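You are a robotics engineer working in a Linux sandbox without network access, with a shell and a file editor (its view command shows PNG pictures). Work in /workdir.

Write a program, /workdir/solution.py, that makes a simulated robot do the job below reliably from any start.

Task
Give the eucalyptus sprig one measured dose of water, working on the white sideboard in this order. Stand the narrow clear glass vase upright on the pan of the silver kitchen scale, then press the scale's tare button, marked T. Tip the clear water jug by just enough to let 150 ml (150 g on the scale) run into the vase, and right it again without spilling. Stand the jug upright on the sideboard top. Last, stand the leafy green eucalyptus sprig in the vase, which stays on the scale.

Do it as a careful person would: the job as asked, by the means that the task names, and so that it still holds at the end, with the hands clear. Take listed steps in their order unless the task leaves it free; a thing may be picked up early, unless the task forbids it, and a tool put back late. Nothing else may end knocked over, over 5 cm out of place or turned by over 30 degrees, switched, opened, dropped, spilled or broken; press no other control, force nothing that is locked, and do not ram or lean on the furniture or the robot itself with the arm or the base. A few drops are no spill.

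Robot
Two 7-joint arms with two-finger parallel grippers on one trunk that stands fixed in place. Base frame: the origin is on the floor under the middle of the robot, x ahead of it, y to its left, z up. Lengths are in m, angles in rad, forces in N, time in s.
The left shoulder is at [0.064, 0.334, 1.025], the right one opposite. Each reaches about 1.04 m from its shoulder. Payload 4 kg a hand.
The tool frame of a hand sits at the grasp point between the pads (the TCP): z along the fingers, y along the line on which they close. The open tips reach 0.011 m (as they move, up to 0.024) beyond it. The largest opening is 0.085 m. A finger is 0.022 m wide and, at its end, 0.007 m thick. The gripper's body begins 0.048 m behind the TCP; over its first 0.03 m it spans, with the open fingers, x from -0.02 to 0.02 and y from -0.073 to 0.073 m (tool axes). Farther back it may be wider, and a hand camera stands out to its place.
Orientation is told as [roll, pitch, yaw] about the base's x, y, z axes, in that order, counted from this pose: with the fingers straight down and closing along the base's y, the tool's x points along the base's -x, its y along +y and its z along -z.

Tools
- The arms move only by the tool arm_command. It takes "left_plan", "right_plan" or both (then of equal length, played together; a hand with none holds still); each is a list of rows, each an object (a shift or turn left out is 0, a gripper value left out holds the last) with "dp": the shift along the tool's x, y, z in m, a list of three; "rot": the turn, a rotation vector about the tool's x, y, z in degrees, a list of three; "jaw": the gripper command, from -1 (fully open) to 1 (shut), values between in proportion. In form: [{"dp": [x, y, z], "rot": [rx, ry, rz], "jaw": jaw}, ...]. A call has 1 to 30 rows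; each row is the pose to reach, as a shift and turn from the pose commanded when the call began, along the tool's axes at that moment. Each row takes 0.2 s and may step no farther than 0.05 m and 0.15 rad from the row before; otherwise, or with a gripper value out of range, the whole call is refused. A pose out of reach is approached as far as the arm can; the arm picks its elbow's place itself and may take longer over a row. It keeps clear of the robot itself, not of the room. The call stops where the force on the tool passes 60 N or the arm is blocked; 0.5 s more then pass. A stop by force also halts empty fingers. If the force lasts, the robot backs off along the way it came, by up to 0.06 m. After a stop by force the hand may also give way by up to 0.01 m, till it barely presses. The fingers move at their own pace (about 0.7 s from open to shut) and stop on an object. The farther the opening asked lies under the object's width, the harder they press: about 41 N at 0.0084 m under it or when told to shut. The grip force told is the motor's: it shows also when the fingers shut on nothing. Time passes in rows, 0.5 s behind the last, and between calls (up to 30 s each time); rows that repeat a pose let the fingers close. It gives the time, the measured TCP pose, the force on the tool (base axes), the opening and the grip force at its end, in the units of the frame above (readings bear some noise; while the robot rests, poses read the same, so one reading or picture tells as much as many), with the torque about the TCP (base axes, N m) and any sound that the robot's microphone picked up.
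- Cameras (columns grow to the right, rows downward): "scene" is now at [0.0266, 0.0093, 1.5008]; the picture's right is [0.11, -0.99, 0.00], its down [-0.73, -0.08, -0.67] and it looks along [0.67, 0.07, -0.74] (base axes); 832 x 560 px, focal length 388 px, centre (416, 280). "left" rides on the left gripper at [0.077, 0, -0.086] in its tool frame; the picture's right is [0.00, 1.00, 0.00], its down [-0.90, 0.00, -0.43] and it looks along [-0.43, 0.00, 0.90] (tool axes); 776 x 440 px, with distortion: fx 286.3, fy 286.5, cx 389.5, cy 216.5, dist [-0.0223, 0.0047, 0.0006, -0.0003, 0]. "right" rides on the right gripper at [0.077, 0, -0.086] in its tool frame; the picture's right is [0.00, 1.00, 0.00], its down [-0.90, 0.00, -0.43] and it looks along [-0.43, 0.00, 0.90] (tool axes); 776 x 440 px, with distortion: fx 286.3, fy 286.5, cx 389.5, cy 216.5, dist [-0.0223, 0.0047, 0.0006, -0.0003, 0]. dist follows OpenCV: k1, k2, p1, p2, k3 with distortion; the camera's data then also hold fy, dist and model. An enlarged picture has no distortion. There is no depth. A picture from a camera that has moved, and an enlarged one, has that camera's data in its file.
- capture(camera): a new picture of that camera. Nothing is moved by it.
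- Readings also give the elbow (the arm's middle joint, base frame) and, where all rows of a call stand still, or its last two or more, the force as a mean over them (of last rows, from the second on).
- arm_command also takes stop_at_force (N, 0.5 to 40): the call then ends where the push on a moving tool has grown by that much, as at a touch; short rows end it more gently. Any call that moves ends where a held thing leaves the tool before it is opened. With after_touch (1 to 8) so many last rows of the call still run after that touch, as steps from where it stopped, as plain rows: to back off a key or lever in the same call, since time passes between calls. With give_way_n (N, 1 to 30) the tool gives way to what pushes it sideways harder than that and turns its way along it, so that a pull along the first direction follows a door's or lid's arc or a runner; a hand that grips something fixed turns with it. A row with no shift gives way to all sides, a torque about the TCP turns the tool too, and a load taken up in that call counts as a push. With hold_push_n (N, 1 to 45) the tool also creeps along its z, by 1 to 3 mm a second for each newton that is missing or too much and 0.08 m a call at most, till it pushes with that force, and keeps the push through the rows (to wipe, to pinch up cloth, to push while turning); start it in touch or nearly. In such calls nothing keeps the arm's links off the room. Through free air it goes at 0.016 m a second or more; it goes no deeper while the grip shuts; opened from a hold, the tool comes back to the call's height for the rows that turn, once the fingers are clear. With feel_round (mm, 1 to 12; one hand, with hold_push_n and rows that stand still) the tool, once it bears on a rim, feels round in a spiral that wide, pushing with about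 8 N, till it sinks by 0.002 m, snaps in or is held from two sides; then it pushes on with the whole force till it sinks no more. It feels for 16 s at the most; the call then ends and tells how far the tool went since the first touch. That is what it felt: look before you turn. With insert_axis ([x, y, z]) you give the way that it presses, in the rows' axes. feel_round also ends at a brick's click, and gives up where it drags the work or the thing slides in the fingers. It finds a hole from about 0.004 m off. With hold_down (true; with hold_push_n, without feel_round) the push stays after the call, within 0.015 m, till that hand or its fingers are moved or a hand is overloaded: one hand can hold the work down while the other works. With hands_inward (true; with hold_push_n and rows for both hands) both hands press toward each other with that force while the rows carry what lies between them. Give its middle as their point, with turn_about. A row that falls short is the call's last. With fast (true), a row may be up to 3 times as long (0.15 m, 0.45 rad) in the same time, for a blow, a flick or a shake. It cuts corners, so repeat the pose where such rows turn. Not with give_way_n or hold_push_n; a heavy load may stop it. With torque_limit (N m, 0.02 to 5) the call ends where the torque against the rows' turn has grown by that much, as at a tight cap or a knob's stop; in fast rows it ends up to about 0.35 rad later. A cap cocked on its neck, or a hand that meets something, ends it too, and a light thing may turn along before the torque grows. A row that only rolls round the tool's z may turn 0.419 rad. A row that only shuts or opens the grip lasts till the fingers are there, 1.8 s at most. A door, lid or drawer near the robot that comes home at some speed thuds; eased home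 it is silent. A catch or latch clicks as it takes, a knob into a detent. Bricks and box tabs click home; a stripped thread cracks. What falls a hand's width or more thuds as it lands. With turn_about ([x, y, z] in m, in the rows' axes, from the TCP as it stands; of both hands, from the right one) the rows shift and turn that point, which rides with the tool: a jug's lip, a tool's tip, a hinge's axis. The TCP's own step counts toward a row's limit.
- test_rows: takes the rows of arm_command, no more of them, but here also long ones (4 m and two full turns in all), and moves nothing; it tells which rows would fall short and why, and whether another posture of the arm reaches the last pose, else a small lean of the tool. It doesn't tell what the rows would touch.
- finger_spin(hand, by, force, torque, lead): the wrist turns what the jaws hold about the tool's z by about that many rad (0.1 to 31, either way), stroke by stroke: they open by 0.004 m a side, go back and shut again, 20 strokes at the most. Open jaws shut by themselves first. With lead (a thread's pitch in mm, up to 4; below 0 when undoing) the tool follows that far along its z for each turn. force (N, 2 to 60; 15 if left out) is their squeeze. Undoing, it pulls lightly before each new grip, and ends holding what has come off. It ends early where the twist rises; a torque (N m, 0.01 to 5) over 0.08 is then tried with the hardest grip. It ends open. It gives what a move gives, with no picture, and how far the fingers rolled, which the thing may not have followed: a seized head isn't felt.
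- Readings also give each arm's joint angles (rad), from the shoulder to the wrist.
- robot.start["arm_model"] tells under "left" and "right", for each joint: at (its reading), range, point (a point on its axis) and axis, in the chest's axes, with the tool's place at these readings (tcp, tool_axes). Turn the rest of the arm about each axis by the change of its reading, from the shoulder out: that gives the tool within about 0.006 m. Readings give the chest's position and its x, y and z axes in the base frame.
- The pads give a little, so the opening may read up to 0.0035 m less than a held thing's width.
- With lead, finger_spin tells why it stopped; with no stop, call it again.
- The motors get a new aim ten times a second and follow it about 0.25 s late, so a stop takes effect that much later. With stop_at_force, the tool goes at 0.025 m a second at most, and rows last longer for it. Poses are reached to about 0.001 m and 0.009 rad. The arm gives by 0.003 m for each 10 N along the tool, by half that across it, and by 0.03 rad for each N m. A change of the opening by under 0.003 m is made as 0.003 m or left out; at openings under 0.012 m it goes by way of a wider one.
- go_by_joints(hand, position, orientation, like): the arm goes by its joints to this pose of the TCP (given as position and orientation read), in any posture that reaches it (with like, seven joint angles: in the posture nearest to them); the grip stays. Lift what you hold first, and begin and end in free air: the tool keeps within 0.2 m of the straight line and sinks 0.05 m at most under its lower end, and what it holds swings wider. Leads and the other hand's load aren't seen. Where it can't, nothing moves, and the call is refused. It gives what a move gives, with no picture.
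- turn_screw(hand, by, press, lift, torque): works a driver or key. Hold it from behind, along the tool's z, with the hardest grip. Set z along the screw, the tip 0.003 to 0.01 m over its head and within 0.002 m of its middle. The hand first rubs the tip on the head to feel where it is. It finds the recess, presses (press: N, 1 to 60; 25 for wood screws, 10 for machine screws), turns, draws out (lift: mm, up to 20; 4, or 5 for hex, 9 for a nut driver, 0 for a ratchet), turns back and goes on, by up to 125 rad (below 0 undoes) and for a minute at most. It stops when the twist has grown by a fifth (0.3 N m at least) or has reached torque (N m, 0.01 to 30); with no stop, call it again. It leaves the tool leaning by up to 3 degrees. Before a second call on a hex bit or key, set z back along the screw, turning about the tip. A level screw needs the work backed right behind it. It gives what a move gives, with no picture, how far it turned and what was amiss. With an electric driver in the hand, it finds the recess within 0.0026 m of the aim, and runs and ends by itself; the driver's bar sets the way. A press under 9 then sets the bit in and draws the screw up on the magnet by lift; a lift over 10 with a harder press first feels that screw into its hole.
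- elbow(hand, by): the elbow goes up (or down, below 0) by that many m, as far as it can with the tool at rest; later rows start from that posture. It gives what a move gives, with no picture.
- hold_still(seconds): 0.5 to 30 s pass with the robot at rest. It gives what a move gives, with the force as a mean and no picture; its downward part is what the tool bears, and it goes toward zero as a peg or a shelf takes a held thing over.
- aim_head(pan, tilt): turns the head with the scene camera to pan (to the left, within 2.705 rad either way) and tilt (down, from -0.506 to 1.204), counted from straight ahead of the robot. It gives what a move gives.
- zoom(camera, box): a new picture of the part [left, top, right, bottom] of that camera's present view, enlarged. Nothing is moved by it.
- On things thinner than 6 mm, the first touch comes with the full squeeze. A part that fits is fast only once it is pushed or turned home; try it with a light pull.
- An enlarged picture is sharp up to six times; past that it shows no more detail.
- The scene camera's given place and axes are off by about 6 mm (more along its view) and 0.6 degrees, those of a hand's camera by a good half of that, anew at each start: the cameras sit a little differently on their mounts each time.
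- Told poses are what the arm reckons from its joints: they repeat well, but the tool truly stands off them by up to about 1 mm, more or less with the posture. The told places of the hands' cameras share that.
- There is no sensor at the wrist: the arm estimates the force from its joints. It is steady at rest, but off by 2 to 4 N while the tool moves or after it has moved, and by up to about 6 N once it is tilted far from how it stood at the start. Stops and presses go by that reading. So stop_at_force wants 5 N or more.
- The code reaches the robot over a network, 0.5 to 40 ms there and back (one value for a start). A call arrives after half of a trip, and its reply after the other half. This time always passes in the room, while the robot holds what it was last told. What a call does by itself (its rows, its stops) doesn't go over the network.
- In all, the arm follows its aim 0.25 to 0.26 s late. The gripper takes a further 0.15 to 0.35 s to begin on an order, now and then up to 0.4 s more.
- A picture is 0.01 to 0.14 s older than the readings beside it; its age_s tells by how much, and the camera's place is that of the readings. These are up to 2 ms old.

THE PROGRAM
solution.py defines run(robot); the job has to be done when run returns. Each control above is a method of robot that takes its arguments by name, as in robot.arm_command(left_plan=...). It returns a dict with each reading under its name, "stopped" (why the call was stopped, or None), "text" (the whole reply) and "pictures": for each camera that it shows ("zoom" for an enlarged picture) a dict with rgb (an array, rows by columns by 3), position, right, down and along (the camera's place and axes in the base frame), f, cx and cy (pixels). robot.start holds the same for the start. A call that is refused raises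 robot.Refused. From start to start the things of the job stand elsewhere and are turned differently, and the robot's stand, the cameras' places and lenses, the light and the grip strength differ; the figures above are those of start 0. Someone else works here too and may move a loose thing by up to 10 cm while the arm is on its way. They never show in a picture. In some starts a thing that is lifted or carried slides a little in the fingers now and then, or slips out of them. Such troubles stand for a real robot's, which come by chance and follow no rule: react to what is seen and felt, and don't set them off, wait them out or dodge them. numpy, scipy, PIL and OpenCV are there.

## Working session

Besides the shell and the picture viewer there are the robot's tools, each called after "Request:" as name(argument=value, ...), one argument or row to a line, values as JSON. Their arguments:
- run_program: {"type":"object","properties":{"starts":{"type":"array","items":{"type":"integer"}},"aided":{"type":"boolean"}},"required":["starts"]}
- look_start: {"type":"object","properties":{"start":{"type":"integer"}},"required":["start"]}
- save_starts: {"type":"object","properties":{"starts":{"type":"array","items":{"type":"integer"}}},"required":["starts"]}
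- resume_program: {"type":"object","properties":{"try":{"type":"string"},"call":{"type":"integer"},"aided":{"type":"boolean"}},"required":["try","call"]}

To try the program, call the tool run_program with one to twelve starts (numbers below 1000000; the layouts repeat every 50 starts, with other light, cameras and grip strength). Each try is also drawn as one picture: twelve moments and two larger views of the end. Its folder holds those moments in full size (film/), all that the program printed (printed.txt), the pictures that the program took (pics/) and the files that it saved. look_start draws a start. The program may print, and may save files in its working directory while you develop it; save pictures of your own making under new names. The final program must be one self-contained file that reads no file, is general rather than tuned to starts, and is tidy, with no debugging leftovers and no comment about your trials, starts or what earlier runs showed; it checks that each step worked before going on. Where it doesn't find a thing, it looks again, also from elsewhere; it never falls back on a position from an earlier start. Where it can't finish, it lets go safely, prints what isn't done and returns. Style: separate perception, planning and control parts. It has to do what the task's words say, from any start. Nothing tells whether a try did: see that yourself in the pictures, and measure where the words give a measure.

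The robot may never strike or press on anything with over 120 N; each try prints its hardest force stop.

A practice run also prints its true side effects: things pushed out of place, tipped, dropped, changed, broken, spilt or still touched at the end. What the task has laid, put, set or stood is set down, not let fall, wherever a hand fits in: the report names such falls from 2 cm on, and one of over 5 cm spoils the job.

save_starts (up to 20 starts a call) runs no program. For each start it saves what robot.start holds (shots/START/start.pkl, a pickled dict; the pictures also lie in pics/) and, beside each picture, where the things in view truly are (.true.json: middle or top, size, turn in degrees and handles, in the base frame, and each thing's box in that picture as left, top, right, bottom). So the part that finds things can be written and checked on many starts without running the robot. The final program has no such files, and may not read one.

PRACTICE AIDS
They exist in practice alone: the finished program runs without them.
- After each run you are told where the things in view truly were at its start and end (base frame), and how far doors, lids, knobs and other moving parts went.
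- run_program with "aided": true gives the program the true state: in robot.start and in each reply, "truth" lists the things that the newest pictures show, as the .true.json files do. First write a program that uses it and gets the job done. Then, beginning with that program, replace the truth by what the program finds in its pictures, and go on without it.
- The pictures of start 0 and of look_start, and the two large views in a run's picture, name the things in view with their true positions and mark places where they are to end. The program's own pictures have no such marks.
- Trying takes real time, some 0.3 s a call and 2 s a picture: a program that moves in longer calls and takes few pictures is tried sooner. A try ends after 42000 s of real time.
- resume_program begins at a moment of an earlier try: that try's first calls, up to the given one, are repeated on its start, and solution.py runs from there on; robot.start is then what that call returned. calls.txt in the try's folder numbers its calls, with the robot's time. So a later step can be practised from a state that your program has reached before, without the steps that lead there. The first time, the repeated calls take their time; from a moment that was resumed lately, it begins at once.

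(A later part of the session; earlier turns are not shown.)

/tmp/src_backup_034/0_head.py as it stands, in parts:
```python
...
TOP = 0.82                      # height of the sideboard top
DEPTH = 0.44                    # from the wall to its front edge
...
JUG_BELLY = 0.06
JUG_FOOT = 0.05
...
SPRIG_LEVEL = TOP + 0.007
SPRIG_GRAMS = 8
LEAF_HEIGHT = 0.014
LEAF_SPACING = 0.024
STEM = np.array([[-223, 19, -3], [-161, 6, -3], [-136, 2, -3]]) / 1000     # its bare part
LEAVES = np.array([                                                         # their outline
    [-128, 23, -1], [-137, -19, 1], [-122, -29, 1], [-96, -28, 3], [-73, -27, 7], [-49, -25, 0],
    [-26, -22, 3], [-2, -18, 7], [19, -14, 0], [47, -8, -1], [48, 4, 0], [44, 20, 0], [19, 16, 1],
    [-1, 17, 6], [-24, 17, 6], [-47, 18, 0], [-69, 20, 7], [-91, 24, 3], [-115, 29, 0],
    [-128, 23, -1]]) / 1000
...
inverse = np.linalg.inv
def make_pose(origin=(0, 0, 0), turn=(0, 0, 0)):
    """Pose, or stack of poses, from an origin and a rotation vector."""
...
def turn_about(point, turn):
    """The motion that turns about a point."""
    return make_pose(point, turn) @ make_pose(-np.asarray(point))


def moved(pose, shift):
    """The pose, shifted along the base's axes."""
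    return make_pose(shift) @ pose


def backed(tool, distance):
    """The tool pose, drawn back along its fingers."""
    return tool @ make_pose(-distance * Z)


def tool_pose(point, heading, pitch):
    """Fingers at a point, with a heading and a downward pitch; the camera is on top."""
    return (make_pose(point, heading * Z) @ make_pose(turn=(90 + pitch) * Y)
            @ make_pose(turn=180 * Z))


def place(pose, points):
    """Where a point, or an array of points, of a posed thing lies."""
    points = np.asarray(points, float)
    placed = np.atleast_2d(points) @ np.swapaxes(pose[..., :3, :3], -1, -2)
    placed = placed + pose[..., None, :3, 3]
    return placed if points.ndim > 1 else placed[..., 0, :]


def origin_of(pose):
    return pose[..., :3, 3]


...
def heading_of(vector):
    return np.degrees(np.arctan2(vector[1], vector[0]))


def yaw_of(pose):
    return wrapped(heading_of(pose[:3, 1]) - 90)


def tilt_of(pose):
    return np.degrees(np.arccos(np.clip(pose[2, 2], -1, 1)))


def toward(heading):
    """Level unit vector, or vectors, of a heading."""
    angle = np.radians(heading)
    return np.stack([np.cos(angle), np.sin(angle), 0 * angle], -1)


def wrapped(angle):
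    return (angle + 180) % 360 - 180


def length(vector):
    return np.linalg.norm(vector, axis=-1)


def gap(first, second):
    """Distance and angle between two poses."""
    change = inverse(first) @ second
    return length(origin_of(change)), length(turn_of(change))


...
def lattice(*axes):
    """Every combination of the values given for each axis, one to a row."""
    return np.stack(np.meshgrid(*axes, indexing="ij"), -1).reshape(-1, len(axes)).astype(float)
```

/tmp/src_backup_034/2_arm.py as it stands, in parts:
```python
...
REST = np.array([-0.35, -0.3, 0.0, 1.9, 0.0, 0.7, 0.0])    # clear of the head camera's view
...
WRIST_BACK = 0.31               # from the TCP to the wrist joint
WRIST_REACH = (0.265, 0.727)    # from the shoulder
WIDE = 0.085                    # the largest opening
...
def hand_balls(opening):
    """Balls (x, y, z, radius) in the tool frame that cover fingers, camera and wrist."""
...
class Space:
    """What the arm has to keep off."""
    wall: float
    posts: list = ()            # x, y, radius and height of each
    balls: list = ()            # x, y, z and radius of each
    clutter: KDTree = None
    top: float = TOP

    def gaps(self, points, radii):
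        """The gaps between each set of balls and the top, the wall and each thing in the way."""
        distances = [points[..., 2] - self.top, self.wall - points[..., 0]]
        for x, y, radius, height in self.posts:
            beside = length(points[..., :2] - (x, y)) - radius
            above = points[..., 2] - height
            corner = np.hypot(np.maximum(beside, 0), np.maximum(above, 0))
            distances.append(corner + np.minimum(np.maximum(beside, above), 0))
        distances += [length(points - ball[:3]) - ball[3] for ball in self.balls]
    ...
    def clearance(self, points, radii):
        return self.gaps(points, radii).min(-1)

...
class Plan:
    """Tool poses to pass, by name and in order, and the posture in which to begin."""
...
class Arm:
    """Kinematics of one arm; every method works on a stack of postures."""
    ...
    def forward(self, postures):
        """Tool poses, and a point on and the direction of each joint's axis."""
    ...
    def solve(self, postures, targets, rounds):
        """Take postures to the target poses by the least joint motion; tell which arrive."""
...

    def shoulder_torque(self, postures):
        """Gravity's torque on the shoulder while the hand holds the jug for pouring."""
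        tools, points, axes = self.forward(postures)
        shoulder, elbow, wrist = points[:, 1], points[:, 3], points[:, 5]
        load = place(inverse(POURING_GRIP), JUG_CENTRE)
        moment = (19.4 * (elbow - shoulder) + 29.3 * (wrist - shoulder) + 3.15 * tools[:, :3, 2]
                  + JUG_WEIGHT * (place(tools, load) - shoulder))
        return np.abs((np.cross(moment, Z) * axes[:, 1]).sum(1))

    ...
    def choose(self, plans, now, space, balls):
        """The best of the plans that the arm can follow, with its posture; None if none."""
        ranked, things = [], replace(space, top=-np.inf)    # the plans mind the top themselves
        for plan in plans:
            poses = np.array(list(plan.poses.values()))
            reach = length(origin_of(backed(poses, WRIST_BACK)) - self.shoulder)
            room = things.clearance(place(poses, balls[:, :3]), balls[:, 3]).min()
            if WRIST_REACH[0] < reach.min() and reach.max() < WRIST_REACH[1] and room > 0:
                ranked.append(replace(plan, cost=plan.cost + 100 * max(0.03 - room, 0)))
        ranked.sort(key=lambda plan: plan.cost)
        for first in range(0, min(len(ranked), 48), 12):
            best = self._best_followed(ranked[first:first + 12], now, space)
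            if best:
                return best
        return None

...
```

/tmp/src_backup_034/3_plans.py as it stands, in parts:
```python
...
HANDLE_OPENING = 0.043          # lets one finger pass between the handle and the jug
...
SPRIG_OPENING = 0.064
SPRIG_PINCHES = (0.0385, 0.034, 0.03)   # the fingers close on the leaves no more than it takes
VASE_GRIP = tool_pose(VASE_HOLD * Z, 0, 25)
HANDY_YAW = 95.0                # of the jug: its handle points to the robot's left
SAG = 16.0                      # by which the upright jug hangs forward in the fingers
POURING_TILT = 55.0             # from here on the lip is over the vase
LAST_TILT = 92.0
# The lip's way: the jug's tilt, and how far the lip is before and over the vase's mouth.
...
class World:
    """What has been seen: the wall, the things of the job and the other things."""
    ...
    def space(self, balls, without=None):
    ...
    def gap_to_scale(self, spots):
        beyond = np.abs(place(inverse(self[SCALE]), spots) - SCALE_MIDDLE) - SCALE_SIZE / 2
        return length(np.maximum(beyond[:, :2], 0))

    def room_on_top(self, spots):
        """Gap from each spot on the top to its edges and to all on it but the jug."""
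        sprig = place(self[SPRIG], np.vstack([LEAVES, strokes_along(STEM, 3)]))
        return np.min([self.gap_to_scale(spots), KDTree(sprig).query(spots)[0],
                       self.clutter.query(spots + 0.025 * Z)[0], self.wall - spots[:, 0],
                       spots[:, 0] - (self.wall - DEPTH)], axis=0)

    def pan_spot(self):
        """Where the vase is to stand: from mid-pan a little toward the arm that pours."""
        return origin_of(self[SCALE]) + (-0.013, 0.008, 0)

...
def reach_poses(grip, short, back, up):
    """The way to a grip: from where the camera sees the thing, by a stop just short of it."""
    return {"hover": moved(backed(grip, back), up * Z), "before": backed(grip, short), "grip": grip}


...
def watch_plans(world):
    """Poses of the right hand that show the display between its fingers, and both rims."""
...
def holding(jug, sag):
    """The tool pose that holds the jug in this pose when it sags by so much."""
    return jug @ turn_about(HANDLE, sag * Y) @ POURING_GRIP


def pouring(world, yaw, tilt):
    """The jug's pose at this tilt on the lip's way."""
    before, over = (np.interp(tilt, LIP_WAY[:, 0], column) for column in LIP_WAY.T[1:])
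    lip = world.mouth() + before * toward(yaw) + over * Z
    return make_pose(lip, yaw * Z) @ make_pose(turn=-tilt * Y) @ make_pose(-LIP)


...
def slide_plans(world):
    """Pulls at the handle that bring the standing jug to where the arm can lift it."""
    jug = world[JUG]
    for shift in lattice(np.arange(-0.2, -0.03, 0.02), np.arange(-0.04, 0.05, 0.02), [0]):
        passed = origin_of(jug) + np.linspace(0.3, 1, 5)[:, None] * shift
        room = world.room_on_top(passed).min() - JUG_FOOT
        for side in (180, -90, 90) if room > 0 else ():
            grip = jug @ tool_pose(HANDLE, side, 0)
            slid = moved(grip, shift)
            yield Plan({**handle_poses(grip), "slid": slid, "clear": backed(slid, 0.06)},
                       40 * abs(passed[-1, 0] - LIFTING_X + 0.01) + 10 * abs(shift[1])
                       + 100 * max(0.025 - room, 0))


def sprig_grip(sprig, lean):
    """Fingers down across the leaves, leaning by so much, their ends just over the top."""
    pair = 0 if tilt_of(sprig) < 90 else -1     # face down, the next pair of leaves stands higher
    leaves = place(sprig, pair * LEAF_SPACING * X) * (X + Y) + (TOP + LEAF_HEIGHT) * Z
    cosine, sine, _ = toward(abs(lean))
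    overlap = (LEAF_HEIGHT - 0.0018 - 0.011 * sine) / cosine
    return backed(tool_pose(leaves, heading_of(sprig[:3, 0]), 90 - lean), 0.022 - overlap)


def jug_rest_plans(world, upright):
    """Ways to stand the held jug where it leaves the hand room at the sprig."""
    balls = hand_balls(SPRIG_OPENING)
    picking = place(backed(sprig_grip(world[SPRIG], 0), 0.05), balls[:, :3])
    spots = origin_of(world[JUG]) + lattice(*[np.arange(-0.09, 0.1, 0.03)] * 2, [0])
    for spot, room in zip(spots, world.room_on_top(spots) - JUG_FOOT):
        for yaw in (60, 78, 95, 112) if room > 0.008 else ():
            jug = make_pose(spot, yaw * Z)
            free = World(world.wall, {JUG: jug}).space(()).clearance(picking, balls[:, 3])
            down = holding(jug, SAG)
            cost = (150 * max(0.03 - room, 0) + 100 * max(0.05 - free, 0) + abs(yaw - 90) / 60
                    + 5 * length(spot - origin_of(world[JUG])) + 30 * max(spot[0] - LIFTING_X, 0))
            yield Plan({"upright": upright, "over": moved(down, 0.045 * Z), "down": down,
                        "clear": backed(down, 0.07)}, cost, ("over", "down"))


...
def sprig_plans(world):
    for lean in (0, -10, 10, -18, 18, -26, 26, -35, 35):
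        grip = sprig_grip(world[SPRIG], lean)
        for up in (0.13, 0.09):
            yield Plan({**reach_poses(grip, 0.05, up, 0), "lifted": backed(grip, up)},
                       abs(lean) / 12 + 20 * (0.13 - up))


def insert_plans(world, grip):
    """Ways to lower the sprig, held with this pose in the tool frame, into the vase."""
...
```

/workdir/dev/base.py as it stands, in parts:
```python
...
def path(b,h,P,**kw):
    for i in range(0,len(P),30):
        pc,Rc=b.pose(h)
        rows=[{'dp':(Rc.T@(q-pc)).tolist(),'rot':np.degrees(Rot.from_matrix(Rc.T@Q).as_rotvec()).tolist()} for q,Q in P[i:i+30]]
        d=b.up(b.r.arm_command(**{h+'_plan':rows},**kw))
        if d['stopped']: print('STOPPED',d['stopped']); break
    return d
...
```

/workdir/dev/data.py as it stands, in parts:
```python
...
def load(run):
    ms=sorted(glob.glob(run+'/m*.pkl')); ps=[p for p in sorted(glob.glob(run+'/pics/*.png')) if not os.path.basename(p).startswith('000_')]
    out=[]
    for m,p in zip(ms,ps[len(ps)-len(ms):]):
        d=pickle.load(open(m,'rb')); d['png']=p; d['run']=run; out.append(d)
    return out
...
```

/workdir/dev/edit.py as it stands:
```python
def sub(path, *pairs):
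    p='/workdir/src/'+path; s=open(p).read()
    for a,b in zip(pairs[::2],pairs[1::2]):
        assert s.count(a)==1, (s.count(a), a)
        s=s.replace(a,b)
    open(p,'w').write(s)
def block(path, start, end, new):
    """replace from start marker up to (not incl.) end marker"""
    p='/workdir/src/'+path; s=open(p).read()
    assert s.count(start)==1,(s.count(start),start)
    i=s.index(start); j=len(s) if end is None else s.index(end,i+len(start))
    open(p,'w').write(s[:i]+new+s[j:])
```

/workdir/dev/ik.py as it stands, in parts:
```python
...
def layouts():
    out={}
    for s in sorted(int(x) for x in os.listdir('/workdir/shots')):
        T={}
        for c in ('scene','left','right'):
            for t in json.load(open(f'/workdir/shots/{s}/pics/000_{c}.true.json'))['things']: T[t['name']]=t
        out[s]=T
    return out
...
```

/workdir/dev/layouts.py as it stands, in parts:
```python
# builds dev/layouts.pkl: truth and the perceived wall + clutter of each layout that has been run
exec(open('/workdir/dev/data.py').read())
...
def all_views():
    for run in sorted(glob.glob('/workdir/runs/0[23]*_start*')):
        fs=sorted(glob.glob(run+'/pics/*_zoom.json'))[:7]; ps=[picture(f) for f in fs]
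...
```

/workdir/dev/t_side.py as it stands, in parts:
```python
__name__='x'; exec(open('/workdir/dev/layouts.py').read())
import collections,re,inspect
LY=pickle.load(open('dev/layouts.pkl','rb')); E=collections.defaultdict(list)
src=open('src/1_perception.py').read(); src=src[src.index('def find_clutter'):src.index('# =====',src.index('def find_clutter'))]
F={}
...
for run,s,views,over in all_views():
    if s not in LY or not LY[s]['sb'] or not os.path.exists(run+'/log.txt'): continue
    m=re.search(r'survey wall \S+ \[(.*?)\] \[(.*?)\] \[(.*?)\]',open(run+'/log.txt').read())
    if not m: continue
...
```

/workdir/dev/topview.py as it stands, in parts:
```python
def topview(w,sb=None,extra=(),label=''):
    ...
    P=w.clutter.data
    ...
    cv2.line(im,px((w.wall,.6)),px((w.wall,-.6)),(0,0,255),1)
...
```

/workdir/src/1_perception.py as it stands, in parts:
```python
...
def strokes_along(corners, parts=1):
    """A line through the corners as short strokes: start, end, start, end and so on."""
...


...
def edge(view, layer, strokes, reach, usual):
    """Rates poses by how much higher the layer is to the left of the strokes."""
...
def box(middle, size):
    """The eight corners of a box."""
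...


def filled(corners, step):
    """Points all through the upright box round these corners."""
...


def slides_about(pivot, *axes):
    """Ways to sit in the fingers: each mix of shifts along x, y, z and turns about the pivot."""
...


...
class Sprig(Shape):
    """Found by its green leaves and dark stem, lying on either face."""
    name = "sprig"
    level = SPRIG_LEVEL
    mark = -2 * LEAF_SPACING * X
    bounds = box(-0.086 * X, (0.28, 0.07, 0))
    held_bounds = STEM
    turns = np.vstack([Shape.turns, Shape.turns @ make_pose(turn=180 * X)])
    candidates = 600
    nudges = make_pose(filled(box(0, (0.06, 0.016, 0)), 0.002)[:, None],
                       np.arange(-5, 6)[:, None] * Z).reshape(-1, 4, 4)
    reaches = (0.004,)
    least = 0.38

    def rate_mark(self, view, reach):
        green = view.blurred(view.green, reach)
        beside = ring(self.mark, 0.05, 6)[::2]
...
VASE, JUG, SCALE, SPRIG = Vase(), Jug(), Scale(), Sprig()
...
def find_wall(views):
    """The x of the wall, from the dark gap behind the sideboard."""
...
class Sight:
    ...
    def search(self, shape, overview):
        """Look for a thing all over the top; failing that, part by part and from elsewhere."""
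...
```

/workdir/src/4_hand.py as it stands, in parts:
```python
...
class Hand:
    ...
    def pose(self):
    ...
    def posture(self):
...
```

View /workdir/start0/pics/000_scene.png

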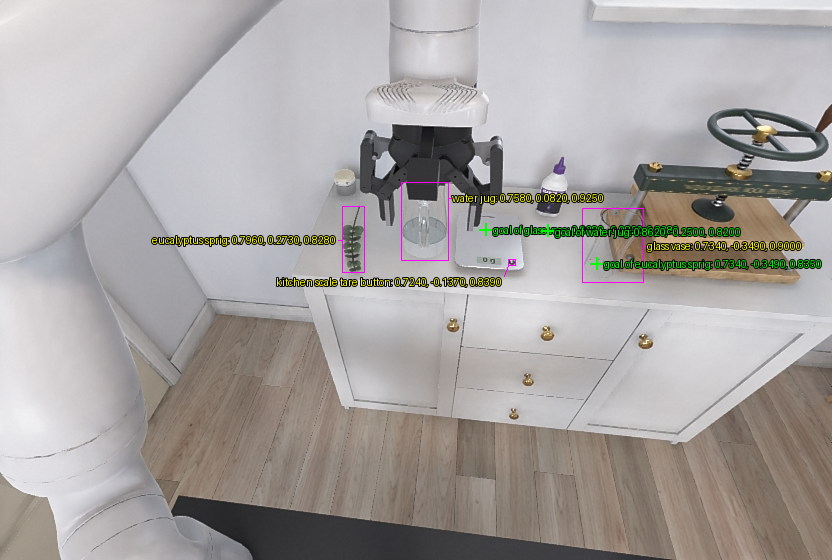

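```bash
cd /workdir && cp -r src /tmp/src_035 && cat > /tmp/t.py <<'E'
__name__='x'; exec(open('/workdir/dev/layouts.py').read())
import collections,re
LY=pickle.load(open('dev/layouts.pkl','rb')); E=collections.defaultdict(list)
for run,s,views,over in all_views():
    if s not in LY or not LY[s]['sb'] or not os.path.exists(run+'/log.txt'): continue
    m=re.search(r'survey wall \S+ \[(.*?)\] \[(.*?)\] \[(.*?)\]',open(run+'/log.txt').read())
    if not m: continue
    sb=LY[s]['sb']
    for v,c in zip([*views,over],[*m.groups(),m.group(1)]): v.pose=v.pose@make_pose(np.array(c.split(),float)/1000)
    wall=find_wall(views)
    poses=LY[s]['poses']; lo=place(poses['sprig'],-.075*X)[1]
    line=strokes_along([(wall-DEPTH+.02,0,TOP),(wall-.02,0,TOP)],40); tr=lattice([0],np.arange(lo,.7,.002),[0])
    R=[edge(v,v.light,line,.005,.01)(make_pose(tr)) for v in views]
    for n,r in (('head',R[0]),('left',R[1]),('right',R[2]),('all',sum(R)/3),('hands',(R[1]+R[2])/2)):
        E[n].append(tr[r.argmax(),1]-sb[1]-.65); E[n+' r'].append(r.max())
for k,e in E.items(): e=np.array(e)*1000; print(k,len(e),np.percentile(e,[0,10,50,90,100]).round())
E
time python3 /tmp/t.py
```

```text
head 37 [-8. -1.  2. 10. 14.]
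head r 37 [680. 749. 842. 891. 895.]
left 37 [-68. -29.  22.  73. 288.]
left r 37 [ 35. 469. 772. 803. 870.]
right 37 [-103.  -53.   56.  234.  296.]
right r 37 [-11.  22.  62. 363. 799.]
all 37 [-89. -54.  15.  50.  53.]
all r 37 [300. 328. 445. 525. 545.]
hands 37 [-68. -44.  23.  73.  86.]
hands r 37 [346. 371. 395. 415. 417.]
real	0m8.803s
user	0m8.453s
sys	0m0.440s
```

```bash
cd /workdir && diff -r src /tmp/src_035 && cmp solution.py dev/final_035.py && echo same; cat runs/035_start31/printed.txt; tail -5 runs/035_start31/calls.txt; cat runs/035_start39/printed.txt
```

```text
same
Trouble: the fingers missed the sprig
Trouble: the left arm cannot get at its work
Trouble: the left arm cannot get at its work
Trouble: the left arm cannot get at its work
Trouble: the left arm cannot get at its work
The vase holds 153 g of water.
Not done: stand the sprig in the vase.
455 359.4 s arm_command
456 360.5 s arm_command
457 367.5 s go_by_joints
458 368.5 s hold_still
459 369.2 s arm_command
Trouble: the left arm cannot get at its work
Trouble: the left arm cannot get at its work
Trouble: the left arm cannot get at its work
Trouble: the left arm cannot get at its work
Trouble: the left arm cannot get at its work
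The vase holds 149 g of water.
Not done: stand the sprig in the vase.
```

```bash
cd /workdir && cat > /tmp/e.py <<'E'
exec(open('/workdir/dev/edit.py').read())
sub('0_head.py',
'''LEAF_HEIGHT = 0.014
''','''SPRIG_MIDDLE = np.array([-0.075, 0.0, 0.0])     # its centre of mass
SPRIG_SPREAD = 0.08             # how far from there its weight bears on the top, in the mean
LEAF_HEIGHT = 0.014
''')
sub('2_arm.py',
'''    def shoulder_torque(self, postures):''','''    def spare_reach(self, tools):
        """How far each tool pose lies within the arm's reach."""
        reach = length(origin_of(backed(tools, WRIST_BACK)) - self.shoulder)
        return np.minimum(reach - WRIST_REACH[0], WRIST_REACH[1] - reach)

    def shoulder_torque(self, postures):''',
'''            reach = length(origin_of(backed(poses, WRIST_BACK)) - self.shoulder)
''','',
'''if WRIST_REACH[0] < reach.min() and reach.max() < WRIST_REACH[1] and room > 0:''',
'''if min(self.spare_reach(poses).min(), room) > 0:''')
sub('3_plans.py',
'''SPRIG_PINCHES = (0.0385, 0.034, 0.03)   # the fingers close on the leaves no more than it takes
''','''SPRIG_PINCHES = (0.0385, 0.034, 0.03)   # the fingers close on the leaves no more than it takes
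SPRIG_LEANS = np.array([0, -10, 10, -18, 18, -26, 26, -35])
DRAG_OPENING = 0.076
DRAG_PINCHES = (0.0505, 0.0465, 0.0425, *SPRIG_PINCHES)
SKIM = 0.0018                   # gap between the top and fingers that work on it
''',
'''    clutter: KDTree = None

    def __getitem__(self, shape):''','''    clutter: KDTree = None
    left_end: float = None      # y at which the top ends

    def __getitem__(self, shape):''',
'''np.maximum(beyond[:, :2], 0))
''','''np.maximum(beyond[..., :2], 0))
''')
block('3_plans.py','    def room_on_top(self, spots):','    def pan_spot(self):','''    def gap_to_edges(self, spots):
        return np.minimum(spots[..., 0] - (self.wall - DEPTH), self.left_end - spots[..., 1])

    def gap_to_fixtures(self, spots):
        """Gap from each spot on the top to the wall, the scale and the other things."""
        return np.min([self.wall - spots[..., 0], self.gap_to_scale(spots),
                       self.clutter.query(spots + 0.025 * Z, distance_upper_bound=0.2)[0]], axis=0)

    def room_for_jug(self, spots):
        """The gap round the jug's foot at each spot."""
        sprig = KDTree(place(self[SPRIG], SPRIG.outline))
        return np.min([self.gap_to_edges(spots), self.gap_to_fixtures(spots),
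                       sprig.query(spots)[0]], axis=0) - JUG_FOOT

    def lets_sprig_pass(self, ways):
        """Whether the sprig keeps on the top and off all else, for each way of motions."""
        sprigs = ways @ self[SPRIG]
        outline = place(sprigs, SPRIG.outline)
        gaps = np.stack([length(outline - origin_of(self[JUG])).min(-1) - JUG_BELLY,
                         self.gap_to_fixtures(outline).min(-1) - 0.015,
                         self.gap_to_edges(place(sprigs, SPRIG_MIDDLE)) - 0.04,
                         self.gap_to_edges(origin_of(sprigs)) - 0.01], -1)
        return np.all(gaps >= np.minimum(gaps[:, :1] - 0.002, 0), axis=(1, 2))

''')
sub('3_plans.py',
'world.room_on_top(passed).min() - JUG_FOOT','world.room_for_jug(passed).min()',
'world.room_on_top(spots) - JUG_FOOT','world.room_for_jug(spots)')
block('3_plans.py','def sprig_grip(sprig, lean):','def jug_rest_plans','''def high_leaves(sprig, pairs_back=0):
    """The spot under a pair of leaves that stand high; face down, that is the next pair."""
    pairs_back += tilt_of(sprig) > 90
    return place(sprig, -pairs_back * LEAF_SPACING * X) * (X + Y) + TOP * Z


def sprig_grip(sprig, lean):
    """Fingers down across the leaves, leaning by so much, their ends just over the top."""
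    cosine, sine, _ = toward(abs(lean))
    overlap = (LEAF_HEIGHT - SKIM - 0.011 * sine) / cosine
    pads = tool_pose(high_leaves(sprig) + LEAF_HEIGHT * Z, heading_of(sprig[:3, 0]), 90 - lean)
    return backed(pads, 0.022 - overlap)


def skimming(spot, heading, pitch, tips):
    """The tool pose that has the lower edge of tips this far out just over a spot on the top."""
    return tool_pose(spot + SKIM * Z, heading, pitch) @ make_pose((0.011, 0, -tips))


def drag_grips(sprig):
    """Grips that do for shifting the sprig: also farther down, and with flatter fingers."""
    grips = []
    for pairs_back, turn, pitch in lattice((0, 3), (0, 180), (35, 50, 65, 80)):
        heading = heading_of(sprig[:3, 0]) + turn
        ahead = np.interp(pitch, (35, 80), (0.004, -0.008)) * toward(heading)
        grips.append(skimming(high_leaves(sprig, pairs_back) + ahead, heading, pitch, 0.022))
    return np.array(grips)


def awkwardness(world, arm, grips):
    """A quick cost of grips at the sprig that are near things or the end of the arm's reach."""
    balls, things = hand_balls(DRAG_OPENING), replace(world.space(()), top=-np.inf)
    tools = np.stack([grips, backed(grips, 0.09)])
    gaps = things.clearance(place(tools, balls[:, :3]), balls[:, 3]), arm.spare_reach(tools)
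    return 100 * np.maximum(0.03 - np.min(gaps, axis=1), 0).sum(0)


def picking_cost(world, arm, motions):
    """How awkward the sprig is to pick up after each of these motions."""
    grips = np.array([sprig_grip(world[SPRIG], lean) for lean in SPRIG_LEANS])
    return (awkwardness(world, arm, motions[:, None] @ grips) + np.abs(SPRIG_LEANS) / 12).min(1)


def dragging_cost(world, arm, motions):
    """How awkward the sprig is to take hold of for a drag after each of these motions."""
    return awkwardness(world, arm, motions[:, None] @ drag_grips(world[SPRIG])).min(1)


def drag_plans(world, arm):
    """Ways to draw the lying sprig by its leaves to where it can be picked up."""
    axes = np.arange(-0.24, 0.07, 0.03), np.arange(-0.12, 0.13, 0.03), [0], [0], [0], np.arange(-75, 76, 15)
    ways = np.stack([slides_about(place(world[SPRIG], SPRIG_MIDDLE), *(share * np.array(axis) for axis in axes))
                     for share in np.linspace(0, 1, 7)], 1)
    costs = picking_cost(world, arm, ways[:, -1])
    free = world.lets_sprig_pass(ways) & (costs < picking_cost(world, arm, ways[:1, 0]) - 0.5)
    apart, turned = gap(world[SPRIG], ways[:, -1] @ world[SPRIG])
    costs = np.where(free, costs + 4 * apart + turned / 100, np.inf)
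    for best in np.argsort(costs)[:min(6, free.sum())]:
        for grip in drag_grips(world[SPRIG]):
            half, full = ways[best, [3, 6]] @ grip
            yield Plan({**reach_poses(grip, 0.05, 0.09, 0), "half": half, "shifted": full,
                        "clear": backed(full, 0.07)}, costs[best] + (180 - tilt_of(grip)) / 60)


def push_plans(world, arm):
    """Ways to swing the lying sprig round, pushing one of its ends with the shut fingers."""
    sprig = world[SPRIG]
    ends = (STEM[0] + STEM[1]) / 2, 0.02 * X
    for (end, beside), turn in itertools.product(zip(ends, (0.025, 0.04)), (*range(-75, -14, 15), *range(15, 76, 15))):
        lever = end - SPRIG_MIDDLE
        pivot = place(sprig, SPRIG_MIDDLE - lever * (SPRIG_SPREAD / length(lever)) ** 2)
        way = turn_about(pivot, np.linspace(0, turn, 7)[:, None] * Z)
        cost = dragging_cost(world, arm, way[[0, -1]]) + picking_cost(world, arm, way[[0, -1]]) / 4
        if not world.lets_sprig_pass(way[None])[0] or cost[1] > cost[0] - 0.3:
            continue
        arm_of = (place(sprig, end) - pivot) * (X + Y)
        lead = np.sign(turn) * np.degrees(np.array([beside, beside - 0.018]) / length(arm_of))
        spots = place(turn_about(pivot, np.linspace(-lead[0], turn - lead[1], 3)[:, None] * Z), place(sprig, end) * (X + Y) + TOP * Z)
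        for heading, pitch in lattice(range(-60, 31, 15), (35, 50, 65)):
            first, half, full = skimming(spots, heading, pitch, 0.024)
            yield Plan({"hover": moved(backed(first, 0.04), 0.07 * Z), "before": moved(first, 0.04 * Z), "grip": first, "half": half, "shifted": full,
                        "clear": moved(full, 0.05 * Z)}, cost[1] + abs(turn) / 100 + (65 - pitch) / 60 + abs(heading) / 100)


''')
sub('3_plans.py','for lean in (0, -10, 10, -18, 18, -26, 26, -35, 35):','for lean in SPRIG_LEANS:')
sub('1_perception.py','''    held_bounds = STEM
''','''    held_bounds = STEM
    outline = np.vstack([LEAVES, np.linspace(STEM[0], STEM[-1], 5)])
''')
E
python3 /tmp/e.py
cat > dev/mc_sprig.py <<'E'
# Monte-Carlo of the jug's rest and the sprig's shifting; args: first last mode
import os; os.environ['OMP_NUM_THREADS']=os.environ['OPENBLAS_NUM_THREADS']='1'
exec(open('/workdir/dev/data.py').read()); exec(open('/workdir/dev/topview.py').read())
L=Arm(_st,'left'); LY={k:v for k,v in pickle.load(open('/workdir/dev/layouts.pkl','rb')).items() if v['sb']}
def world_of(k):
    l=LY[k]; sb=l['sb']; timer=np.array([sb[0]+.16,sb[1]+.58,TOP]); T=filled(box(timer+.035*Z,(.06,.06,.02)),.01); T=T[length((T-timer)[:,:2])<.034]
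    C=l['clutter']; w=World(sb[0]+.228,{sh:l['poses'][sh.name] for sh in (VASE,JUG,SCALE,SPRIG)},KDTree(np.vstack([C[C[:,1]<sb[1]+.4],T])),sb[1]+.65); w.sb=sb
    w.poses[VASE]=make_pose(w.pan_spot()); return w
def fits(w,s):
    o=place(s,SPRIG.outline); return w.gap_to_edges(o).min()>-.005 and w.gap_to_fixtures(o).min()>.01 and length(o-origin_of(w[JUG])).min()>.065
def lying(mid,yaw): return make_pose((*mid,SPRIG_LEVEL),yaw*Z)@make_pose(.088*X)
def case(n,mode):
    r=np.random.default_rng(n); k=sorted(LY)[n%len(LY)]; w=world_of(k); sb=w.sb
    if mode!='orig':
        for _ in range(999):
            s=lying((sb[0]+r.uniform(-.16,.1),sb[1]+r.uniform(.42,.61)),r.uniform(0,360))
            if fits(w,s): w.poses[SPRIG]=s; break
    ch=lambda plans,now,without,op:L.choose(plans,now,w.space((),without),hand_balls(op))
    o=[f'{n} L{k}']
    if w[JUG][0,3]>.835:
        w.poses[JUG]=make_pose(origin_of(w[JUG]),130*Z); p=ch(slide_plans(w),REST,JUG,HANDLE_OPENING)
        if not p: w.poses[JUG]=make_pose(origin_of(w[JUG]),180*Z); p=ch(slide_plans(w),REST,JUG,HANDLE_OPENING)
        if p: w.poses[JUG]=p['slid']@inverse(p['grip'])@w[JUG]
        if w[JUG][0,3]>.84: o.append(f'JUGFAR{w[JUG][0,3]:.2f}')
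    w.poses[JUG]=make_pose(origin_of(w[JUG]),100*Z)
    try: plans=jug_rest_plans(w,L,holding(pouring(w,95,0),SAG))
    except TypeError: plans=jug_rest_plans(w,holding(pouring(w,95,0),SAG))
    q=ch(plans,REST,JUG,HANDLE_OPENING)
    if not q: return o+['NOREST'],w,[]
    w.poses[JUG]=q['down']@inverse(holding(np.eye(4),SAG))
    if mode=='moved':
        for _ in range(999):
            s=moved(w[SPRIG],r.uniform(.05,.1)*toward(r.uniform(0,360)))
            if fits(w,s): w.poses[SPRIG]=s; break
    trail=[]
    for i in range(5):
        p=ch(sprig_plans(w),REST,SPRIG,SPRIG_OPENING)
        if p:
            g=inverse(p['grip'])@w[SPRIG]; o.append(f'take{np.degrees(np.arcsin(g[2,0])):.0f}:{p.cost:.1f}')
            o.append('ok' if ch(insert_plans(w,g),p.posture,SPRIG,SPRIG_OPENING) else 'NOINSERT'); break
        p=ch(drag_plans(w,L),REST,SPRIG,DRAG_OPENING); kind='drag'
        if not p: p=ch(push_plans(w,L),REST,SPRIG,0); kind='push'
        if not p: o.append('STUCK'); break
        trail.append(w[SPRIG]); w.poses[SPRIG]=p['shifted']@inverse(p['grip'])@w[SPRIG] if kind=='drag' else pushed(w[SPRIG],p)
        o.append(f'{kind}:{p.cost:.1f}/p{tilt_of(p["grip"])-90:.0f}/t{wrapped(yaw_of(w[SPRIG])-yaw_of(trail[-1])):.0f}')
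    else: o.append('ENDLESS')
    return o,w,trail
def pushed(s,p):
    a,b,c=(origin_of(p[k]@make_pose((-.011,0,.024)))[:2] for k in('grip','half','shifted')); M=2*np.array([b-a,c-a]); m=np.linalg.solve(M,[b@b-a@a,c@c-a@a])
    t=wrapped(heading_of(c-m)-heading_of(a-m)); t-=np.sign(t)*np.degrees(.018/length(a-m)); return turn_about(np.r_[m,0],t*Z)@s
if __name__=='__main__':
    mode=sys.argv[1]; os.makedirs('/tmp/mc',exist_ok=True)
    for n in eval(sys.argv[2]):
        t=time.time(); o,w,trail=case(n,mode); print(*o,f'{time.time()-t:.0f}s',flush=True)
        cv2.imwrite(f'/tmp/mc/{mode}{n}.png',topview(w,w.sb,trail,' '.join(o)))
E
(python3 dev/mc_sprig.py orig 'range(0,18)' > /tmp/a.txt 2>&1 & python3 dev/mc_sprig.py orig 'range(18,36)' > /tmp/b.txt 2>&1; wait); cat /tmp/a.txt /tmp/b.txt
```

```text
0 L1 take0:0.8 ok 1s
1 L2 take0:0.8 ok 1s
2 L3 take0:1.3 ok 1s
3 L4 take0:1.1 ok 1s
4 L7 take0:1.1 ok 1s
5 L8 take0:0.8 ok 1s
6 L9 take0:0.6 ok 1s
7 L10 take0:0.8 ok 1s
8 L11 take0:1.1 ok 1s
9 L12 take0:1.1 ok 1s
10 L13 take0:0.9 ok 1s
11 L15 take18:2.6 ok 1s
12 L16 take0:1.0 ok 1s
13 L18 take0:1.2 ok 1s
14 L19 take0:0.9 ok 1s
15 L20 take-10:1.8 ok 1s
16 L22 take0:0.7 ok 1s
17 L23 take0:1.1 ok 1s
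18 L24 take0:1.1 ok 1s
19 L25 take0:1.1 ok 1s
20 L26 take10:1.4 ok 1s
21 L27 take0:1.1 ok 1s
22 L28 take0:1.0 ok 1s
23 L29 take-10:1.8 ok 1s
24 L30 take0:1.1 ok 1s
25 L31 take10:1.3 ok 1s
26 L32 take18:2.0 ok 1s
27 L33 take18:2.3 ok 1s
28 L34 take0:0.8 ok 1s
29 L35 push:3.9/p50/t75 take-26:4.0 ok 1s
30 L36 take26:2.8 ok 1s
31 L37 take0:1.0 ok 1s
32 L38 take0:0.8 ok 1s
33 L39 push:5.6/p50/t30 STUCK 1s
34 L1 take0:0.8 ok 1s
35 L2 take0:0.8 ok 1s
```

```bash
cd /workdir && (python3 dev/mc_sprig.py random 'range(0,200)' > /tmp/a.txt 2>&1 & python3 dev/mc_sprig.py moved 'range(200,400)' > /tmp/b.txt 2>&1; wait); cat > dev/mcsum.sh <<'E'
for f in "$@"; do echo "$f: $(wc -l < $f) cases, ok $(grep -c ' ok' $f), drag $(grep -c drag $f), push $(grep -c push $f)"; grep -v ' ok' $f; done
E
sh dev/mcsum.sh /tmp/a.txt /tmp/b.txt; cat > dev/mcview.py <<'E'
import sys,cv2,numpy as np
ims=[cv2.imread(f'/tmp/mc/{n}.png')[30:,:480] for n in sys.argv[1:]]
while len(ims)%3: ims.append(ims[0]*0)
cv2.imwrite('/workdir/dev/v/w.png',np.vstack([np.hstack(ims[i:i+3]) for i in range(0,len(ims),3)]))
E
```

```text
/tmp/a.txt: 200 cases, ok 193, drag 26, push 31
4 L7 STUCK 1s
13 L18 push:9.1/p50/t15 STUCK 1s
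23 L29 push:7.5/p35/t15 STUCK 1s
106 L7 push:6.4/p50/t15 STUCK 2s
117 L20 push:13.3/p35/t30 STUCK 1s
154 L24 STUCK 1s
179 L12 push:7.4/p35/t-30 STUCK 1s
/tmp/b.txt: 200 cases, ok 179, drag 36, push 34
214 L13 STUCK 1s
217 L18 push:8.1/p35/t-15 STUCK 1s
219 L20 push:7.2/p35/t30 STUCK 1s
228 L30 take-35:6.5 NOINSERT 0s
230 L32 push:6.3/p50/t15 STUCK 1s
240 L3 push:12.1/p35/t-15 STUCK 1s
242 L7 STUCK 1s
253 L20 STUCK 1s
255 L23 push:7.1/p65/t15 STUCK 1s
321 L20 STUCK 1s
323 L23 push:8.4/p50/t-30 STUCK 1s
328 L28 push:9.8/p35/t30 push:9.0/p35/t15 STUCK 2s
330 L30 STUCK 1s
344 L7 STUCK 1s
349 L12 STUCK 1s
353 L18 push:14.5/p50/t-15 STUCK 1s
357 L23 STUCK 1s
360 L26 STUCK 1s
374 L1 STUCK 1s
379 L8 push:7.6/p50/t15 STUCK 1s
393 L25 STUCK 1s
```

```bash
cd /workdir && python3 dev/mcview.py orig29 orig33 random4 random13 random23 random106 random117 random154 random179
```

```text
(no output)
```

View /workdir/dev/v/w.png

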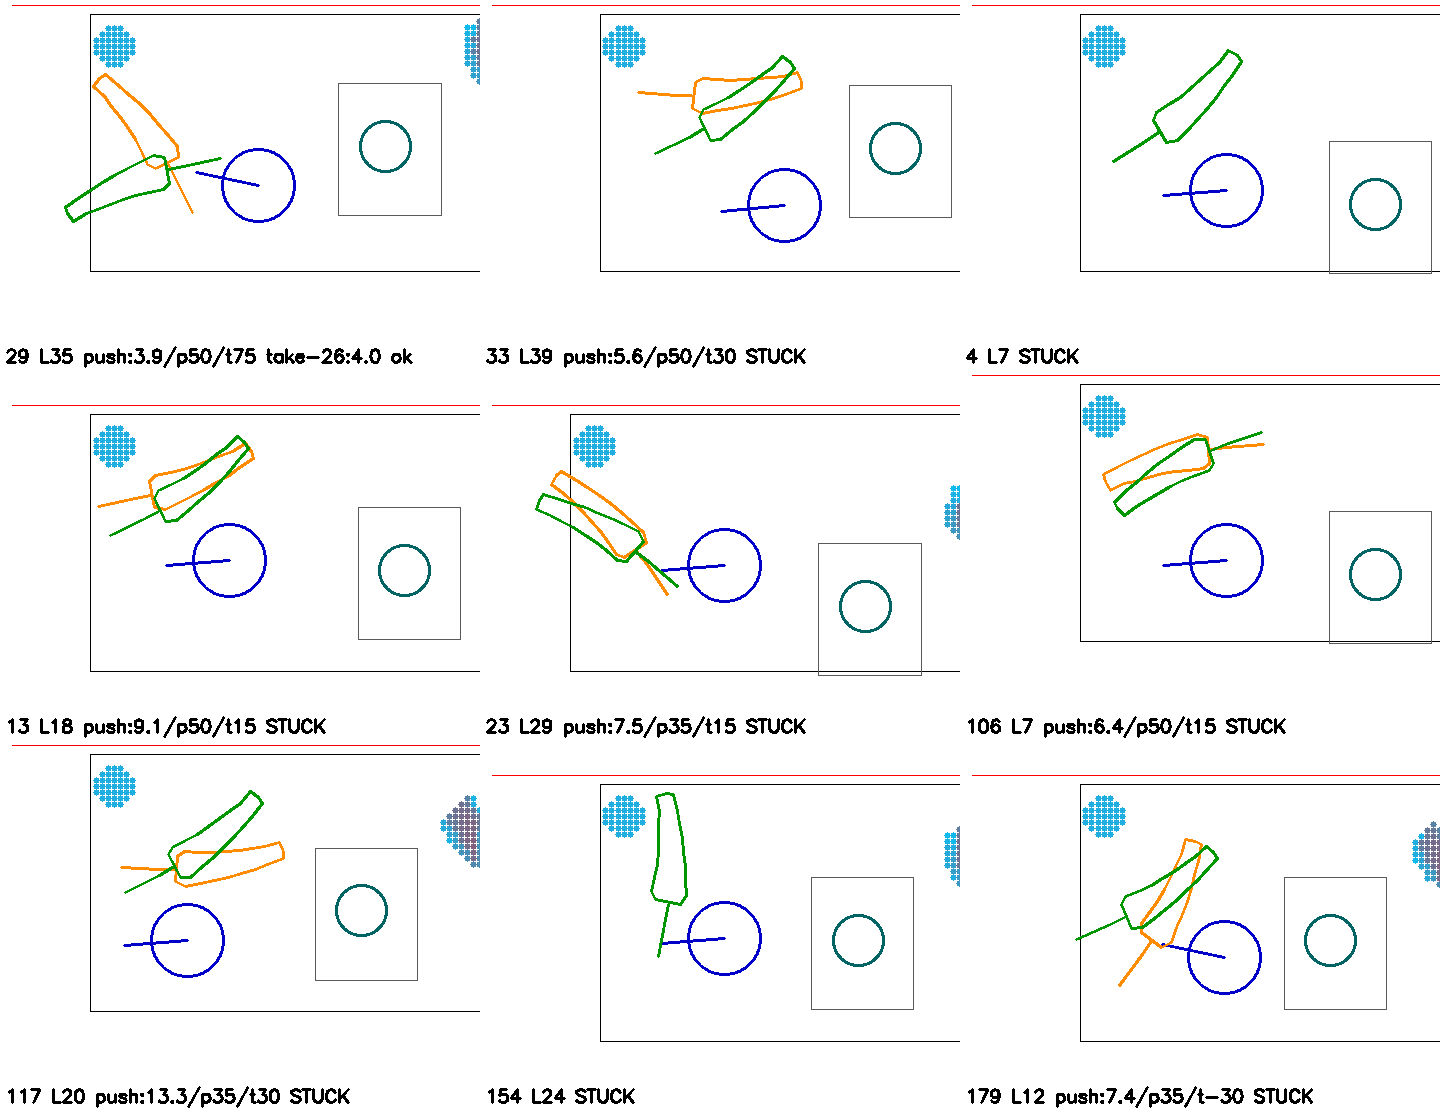

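```bash
cd /workdir && cat > /tmp/e.py <<'E'
exec(open('/workdir/dev/edit.py').read())
block('3_plans.py','def drag_plans(world, arm):','def push_plans','''def drag_plans(world, arm):
    """Ways to draw the lying sprig by its leaves to where it is easier to pick up."""
    sprig, grips = world[SPRIG], drag_grips(world[SPRIG])
    middle, shares = place(sprig, SPRIG_MIDDLE), np.linspace(0, 1, 7)[:, None]
    moves = lattice(np.arange(-0.24, 0.07, 0.03), np.arange(-0.15, 0.19, 0.03), range(-75, 76, 15))
    shifts, turns = moves[:, None] * shares * (X + Y), moves[:, None] * shares * Z
    ways = make_pose(middle + shifts, turns) @ make_pose(-middle)
    costs = picking_cost(world, arm, ways[:, -1]) + length(moves * (4, 4, 0.01))
    useful = world.lets_sprig_pass(ways) & (costs < picking_cost(world, arm, ways[:1, 0]))
    tools = ways[useful, None, ::3] @ grips[:, None]
    costs = costs[useful, None] + 3 * awkwardness(world, arm, tools).max(-1) + grips[:, 2, 2]
    for best in np.argsort(costs.ravel())[:200]:
        grip, half, full = tools.reshape(-1, 3, 4, 4)[best]
        yield Plan({**reach_poses(grip, 0.05, 0.09, 0), "half": half, "shifted": full,
                    "clear": backed(full, 0.07)}, costs.flat[best])


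''')
sub('3_plans.py','SPRIG_MIDDLE)) - 0.04,','SPRIG_MIDDLE)) - 0.05,','origin_of(sprigs)) - 0.01]','origin_of(sprigs)) - 0.03]')
E
python3 /tmp/e.py; (python3 dev/mc_sprig.py random 'range(0,200)' > /tmp/a.txt 2>&1 & python3 dev/mc_sprig.py moved 'range(200,400)' > /tmp/b.txt 2>&1; wait); sh dev/mcsum.sh /tmp/a.txt /tmp/b.txt; python3 dev/mc_sprig.py orig 29,33
```

```text
/tmp/a.txt: 200 cases, ok 193, drag 26, push 30
4 L7 STUCK 1s
13 L18 push:9.1/p50/t15 STUCK 2s
23 L29 STUCK 1s
106 L7 push:6.4/p50/t15 STUCK 2s
117 L20 push:13.3/p35/t30 STUCK 2s
154 L24 STUCK 1s
179 L12 push:7.4/p35/t-30 STUCK 2s
/tmp/b.txt: 200 cases, ok 185, drag 42, push 34
228 L30 take-35:6.5 NOINSERT 0s
240 L3 push:12.1/p35/t-15 STUCK 2s
242 L7 STUCK 1s
253 L20 STUCK 1s
255 L23 push:7.1/p65/t15 STUCK 2s
323 L23 push:8.4/p50/t-30 STUCK 2s
330 L30 STUCK 1s
344 L7 STUCK 2s
349 L12 STUCK 1s
353 L18 push:14.5/p50/t-15 STUCK 1s
357 L23 STUCK 1s
360 L26 STUCK 1s
374 L1 STUCK 1s
379 L8 push:7.6/p50/t15 STUCK 2s
393 L25 STUCK 1s
29 L35 STUCK 1s
33 L39 push:5.6/p50/t30 drag:4.5/p35/t15 take10:1.5 ok 3s
```

```bash
cd /workdir && cat > /tmp/t.py <<'E'
__name__='x'; exec(open('/workdir/dev/mc_sprig.py').read())
R=Arm(_st,'right')
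for k in sorted(LY):
    w=world_of(k); o=[]
    q=R.choose(watch_plans(w),REST,w.space(()),hand_balls(WIDE)); b=hand_balls(WIDE); J=R.forward(q.posture[None])[1][0]
    balls=np.vstack([np.column_stack([place(q['watch'],b[:,:3]),b[:,3]]),np.column_stack([np.linspace(J[3],J[5],4),[.06]*4])])
    for lean in (-35,-26,-18,-10,0,18,26,35):
        p=L.choose(insert_plans(w,inverse(sprig_grip(w[SPRIG],lean))@w[SPRIG]),REST,w.space(balls,SPRIG),hand_balls(SPRIG_OPENING)); o.append(f'{lean}:'+('NONE' if not p else f'{p.cost:.1f}'))
    print(k,w[VASE][:2,3].round(2),*o)
E
python3 /tmp/t.py
```

```text
1 [ 0.76 -0.01] -35:0.7 -26:0.6 -18:0.7 -10:0.7 0:0.7 18:0.8 26:1.1 35:NONE
2 [ 0.68 -0.07] -35:0.9 -26:0.9 -18:0.9 -10:1.1 0:0.9 18:1.1 26:1.7 35:NONE
3 [ 0.82 -0.08] -35:0.9 -26:0.8 -18:0.8 -10:0.8 0:0.8 18:0.9 26:0.9 35:NONE
4 [0.76 0.04] -35:0.5 -26:0.5 -18:0.6 -10:0.6 0:0.6 18:0.9 26:1.3 35:NONE
7 [ 0.76 -0.07] -35:0.8 -26:0.9 -18:0.9 -10:0.9 0:0.9 18:0.8 26:1.0 35:NONE
8 [ 0.72 -0.02] -35:0.7 -26:0.7 -18:0.8 -10:0.9 0:0.9 18:0.9 26:1.6 35:NONE
9 [ 0.72 -0.04] -35:0.7 -26:0.9 -18:0.9 -10:0.9 0:0.8 18:0.9 26:1.6 35:NONE
10 [ 0.76 -0.16] -35:1.2 -26:1.0 -18:1.0 -10:1.1 0:1.1 18:1.0 26:1.0 35:NONE
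11 [ 0.78 -0.12] -35:0.9 -26:1.0 -18:1.0 -10:1.0 0:1.0 18:0.9 26:1.0 35:NONE
12 [0.76 0.  ] -35:0.6 -26:0.6 -18:0.7 -10:0.7 0:0.7 18:0.8 26:1.1 35:NONE
13 [0.72 0.01] -35:0.6 -26:0.6 -18:0.7 -10:1.1 0:1.2 18:1.3 26:1.6 35:NONE
15 [ 0.8  -0.07] -35:0.8 -26:0.7 -18:0.8 -10:0.8 0:0.8 18:0.8 26:0.9 35:NONE
16 [ 0.81 -0.07] -35:0.8 -26:0.7 -18:0.8 -10:0.8 0:0.8 18:0.8 26:0.9 35:NONE
18 [ 0.76 -0.05] -35:0.7 -26:0.7 -18:0.8 -10:0.8 0:0.8 18:0.8 26:1.0 35:NONE
19 [ 0.81 -0.12] -35:NONE -26:1.0 -18:1.0 -10:1.0 0:1.0 18:0.9 26:1.0 35:NONE
20 [0.82 0.02] -35:0.7 -26:0.6 -18:0.6 -10:0.6 0:0.7 18:0.7 26:1.0 35:NONE
22 [ 0.72 -0.02] -35:0.7 -26:0.7 -18:0.7 -10:0.8 0:0.8 18:0.9 26:1.6 35:NONE
23 [ 0.82 -0.07] -35:0.9 -26:0.7 -18:0.8 -10:0.8 0:0.8 18:1.0 26:1.4 35:NONE
24 [ 0.76 -0.01] -35:0.6 -26:0.6 -18:0.7 -10:0.7 0:0.7 18:0.8 26:1.1 35:NONE
25 [ 0.79 -0.02] -35:0.7 -26:0.7 -18:0.7 -10:0.7 0:0.7 18:0.8 26:1.0 35:NONE
26 [ 0.72 -0.06] -35:0.8 -26:0.9 -18:0.9 -10:0.9 0:0.9 18:0.9 26:1.6 35:NONE
27 [ 0.76 -0.01] -35:0.6 -26:0.6 -18:0.7 -10:0.7 0:0.7 18:0.8 26:1.1 35:NONE
28 [ 0.78 -0.12] -35:0.9 -26:1.0 -18:1.0 -10:1.0 0:1.0 18:0.9 26:1.0 35:NONE
29 [ 0.71 -0.02] -35:0.7 -26:0.7 -18:0.9 -10:0.9 0:1.1 18:1.0 26:1.7 35:NONE
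30 [ 0.82 -0.11] -35:NONE -26:0.9 -18:0.9 -10:1.0 0:0.9 18:0.9 26:1.0 35:NONE
31 [0.72 0.03] -35:0.6 -26:0.6 -18:0.7 -10:1.2 0:1.4 18:1.3 26:1.9 35:NONE
32 [0.72 0.03] -35:0.5 -26:0.6 -18:0.7 -10:1.2 0:1.4 18:1.3 26:1.6 35:NONE
33 [ 0.72 -0.12] -35:1.0 -26:1.0 -18:1.0 -10:1.0 0:1.0 18:0.9 26:1.2 35:NONE
34 [ 0.64 -0.07] -35:0.9 -26:1.0 -18:1.1 -10:1.2 0:1.6 18:1.9 26:2.0 35:NONE
35 [ 0.86 -0.02] -35:1.0 -26:0.7 -18:0.7 -10:0.7 0:0.7 18:0.8 26:0.9 35:NONE
36 [ 0.84 -0.07] -35:NONE -26:0.8 -18:0.8 -10:0.8 0:0.8 18:0.8 26:0.9 35:NONE
37 [ 0.72 -0.11] -35:1.0 -26:0.9 -18:1.0 -10:1.0 0:0.9 18:0.9 26:1.2 35:NONE
38 [ 0.68 -0.07] -35:0.9 -26:0.9 -18:0.9 -10:1.1 0:0.9 18:1.0 26:1.8 35:NONE
39 [ 0.85 -0.07] -35:NONE -26:0.8 -18:0.8 -10:0.8 0:0.8 18:0.8 26:0.9 35:NONE
```

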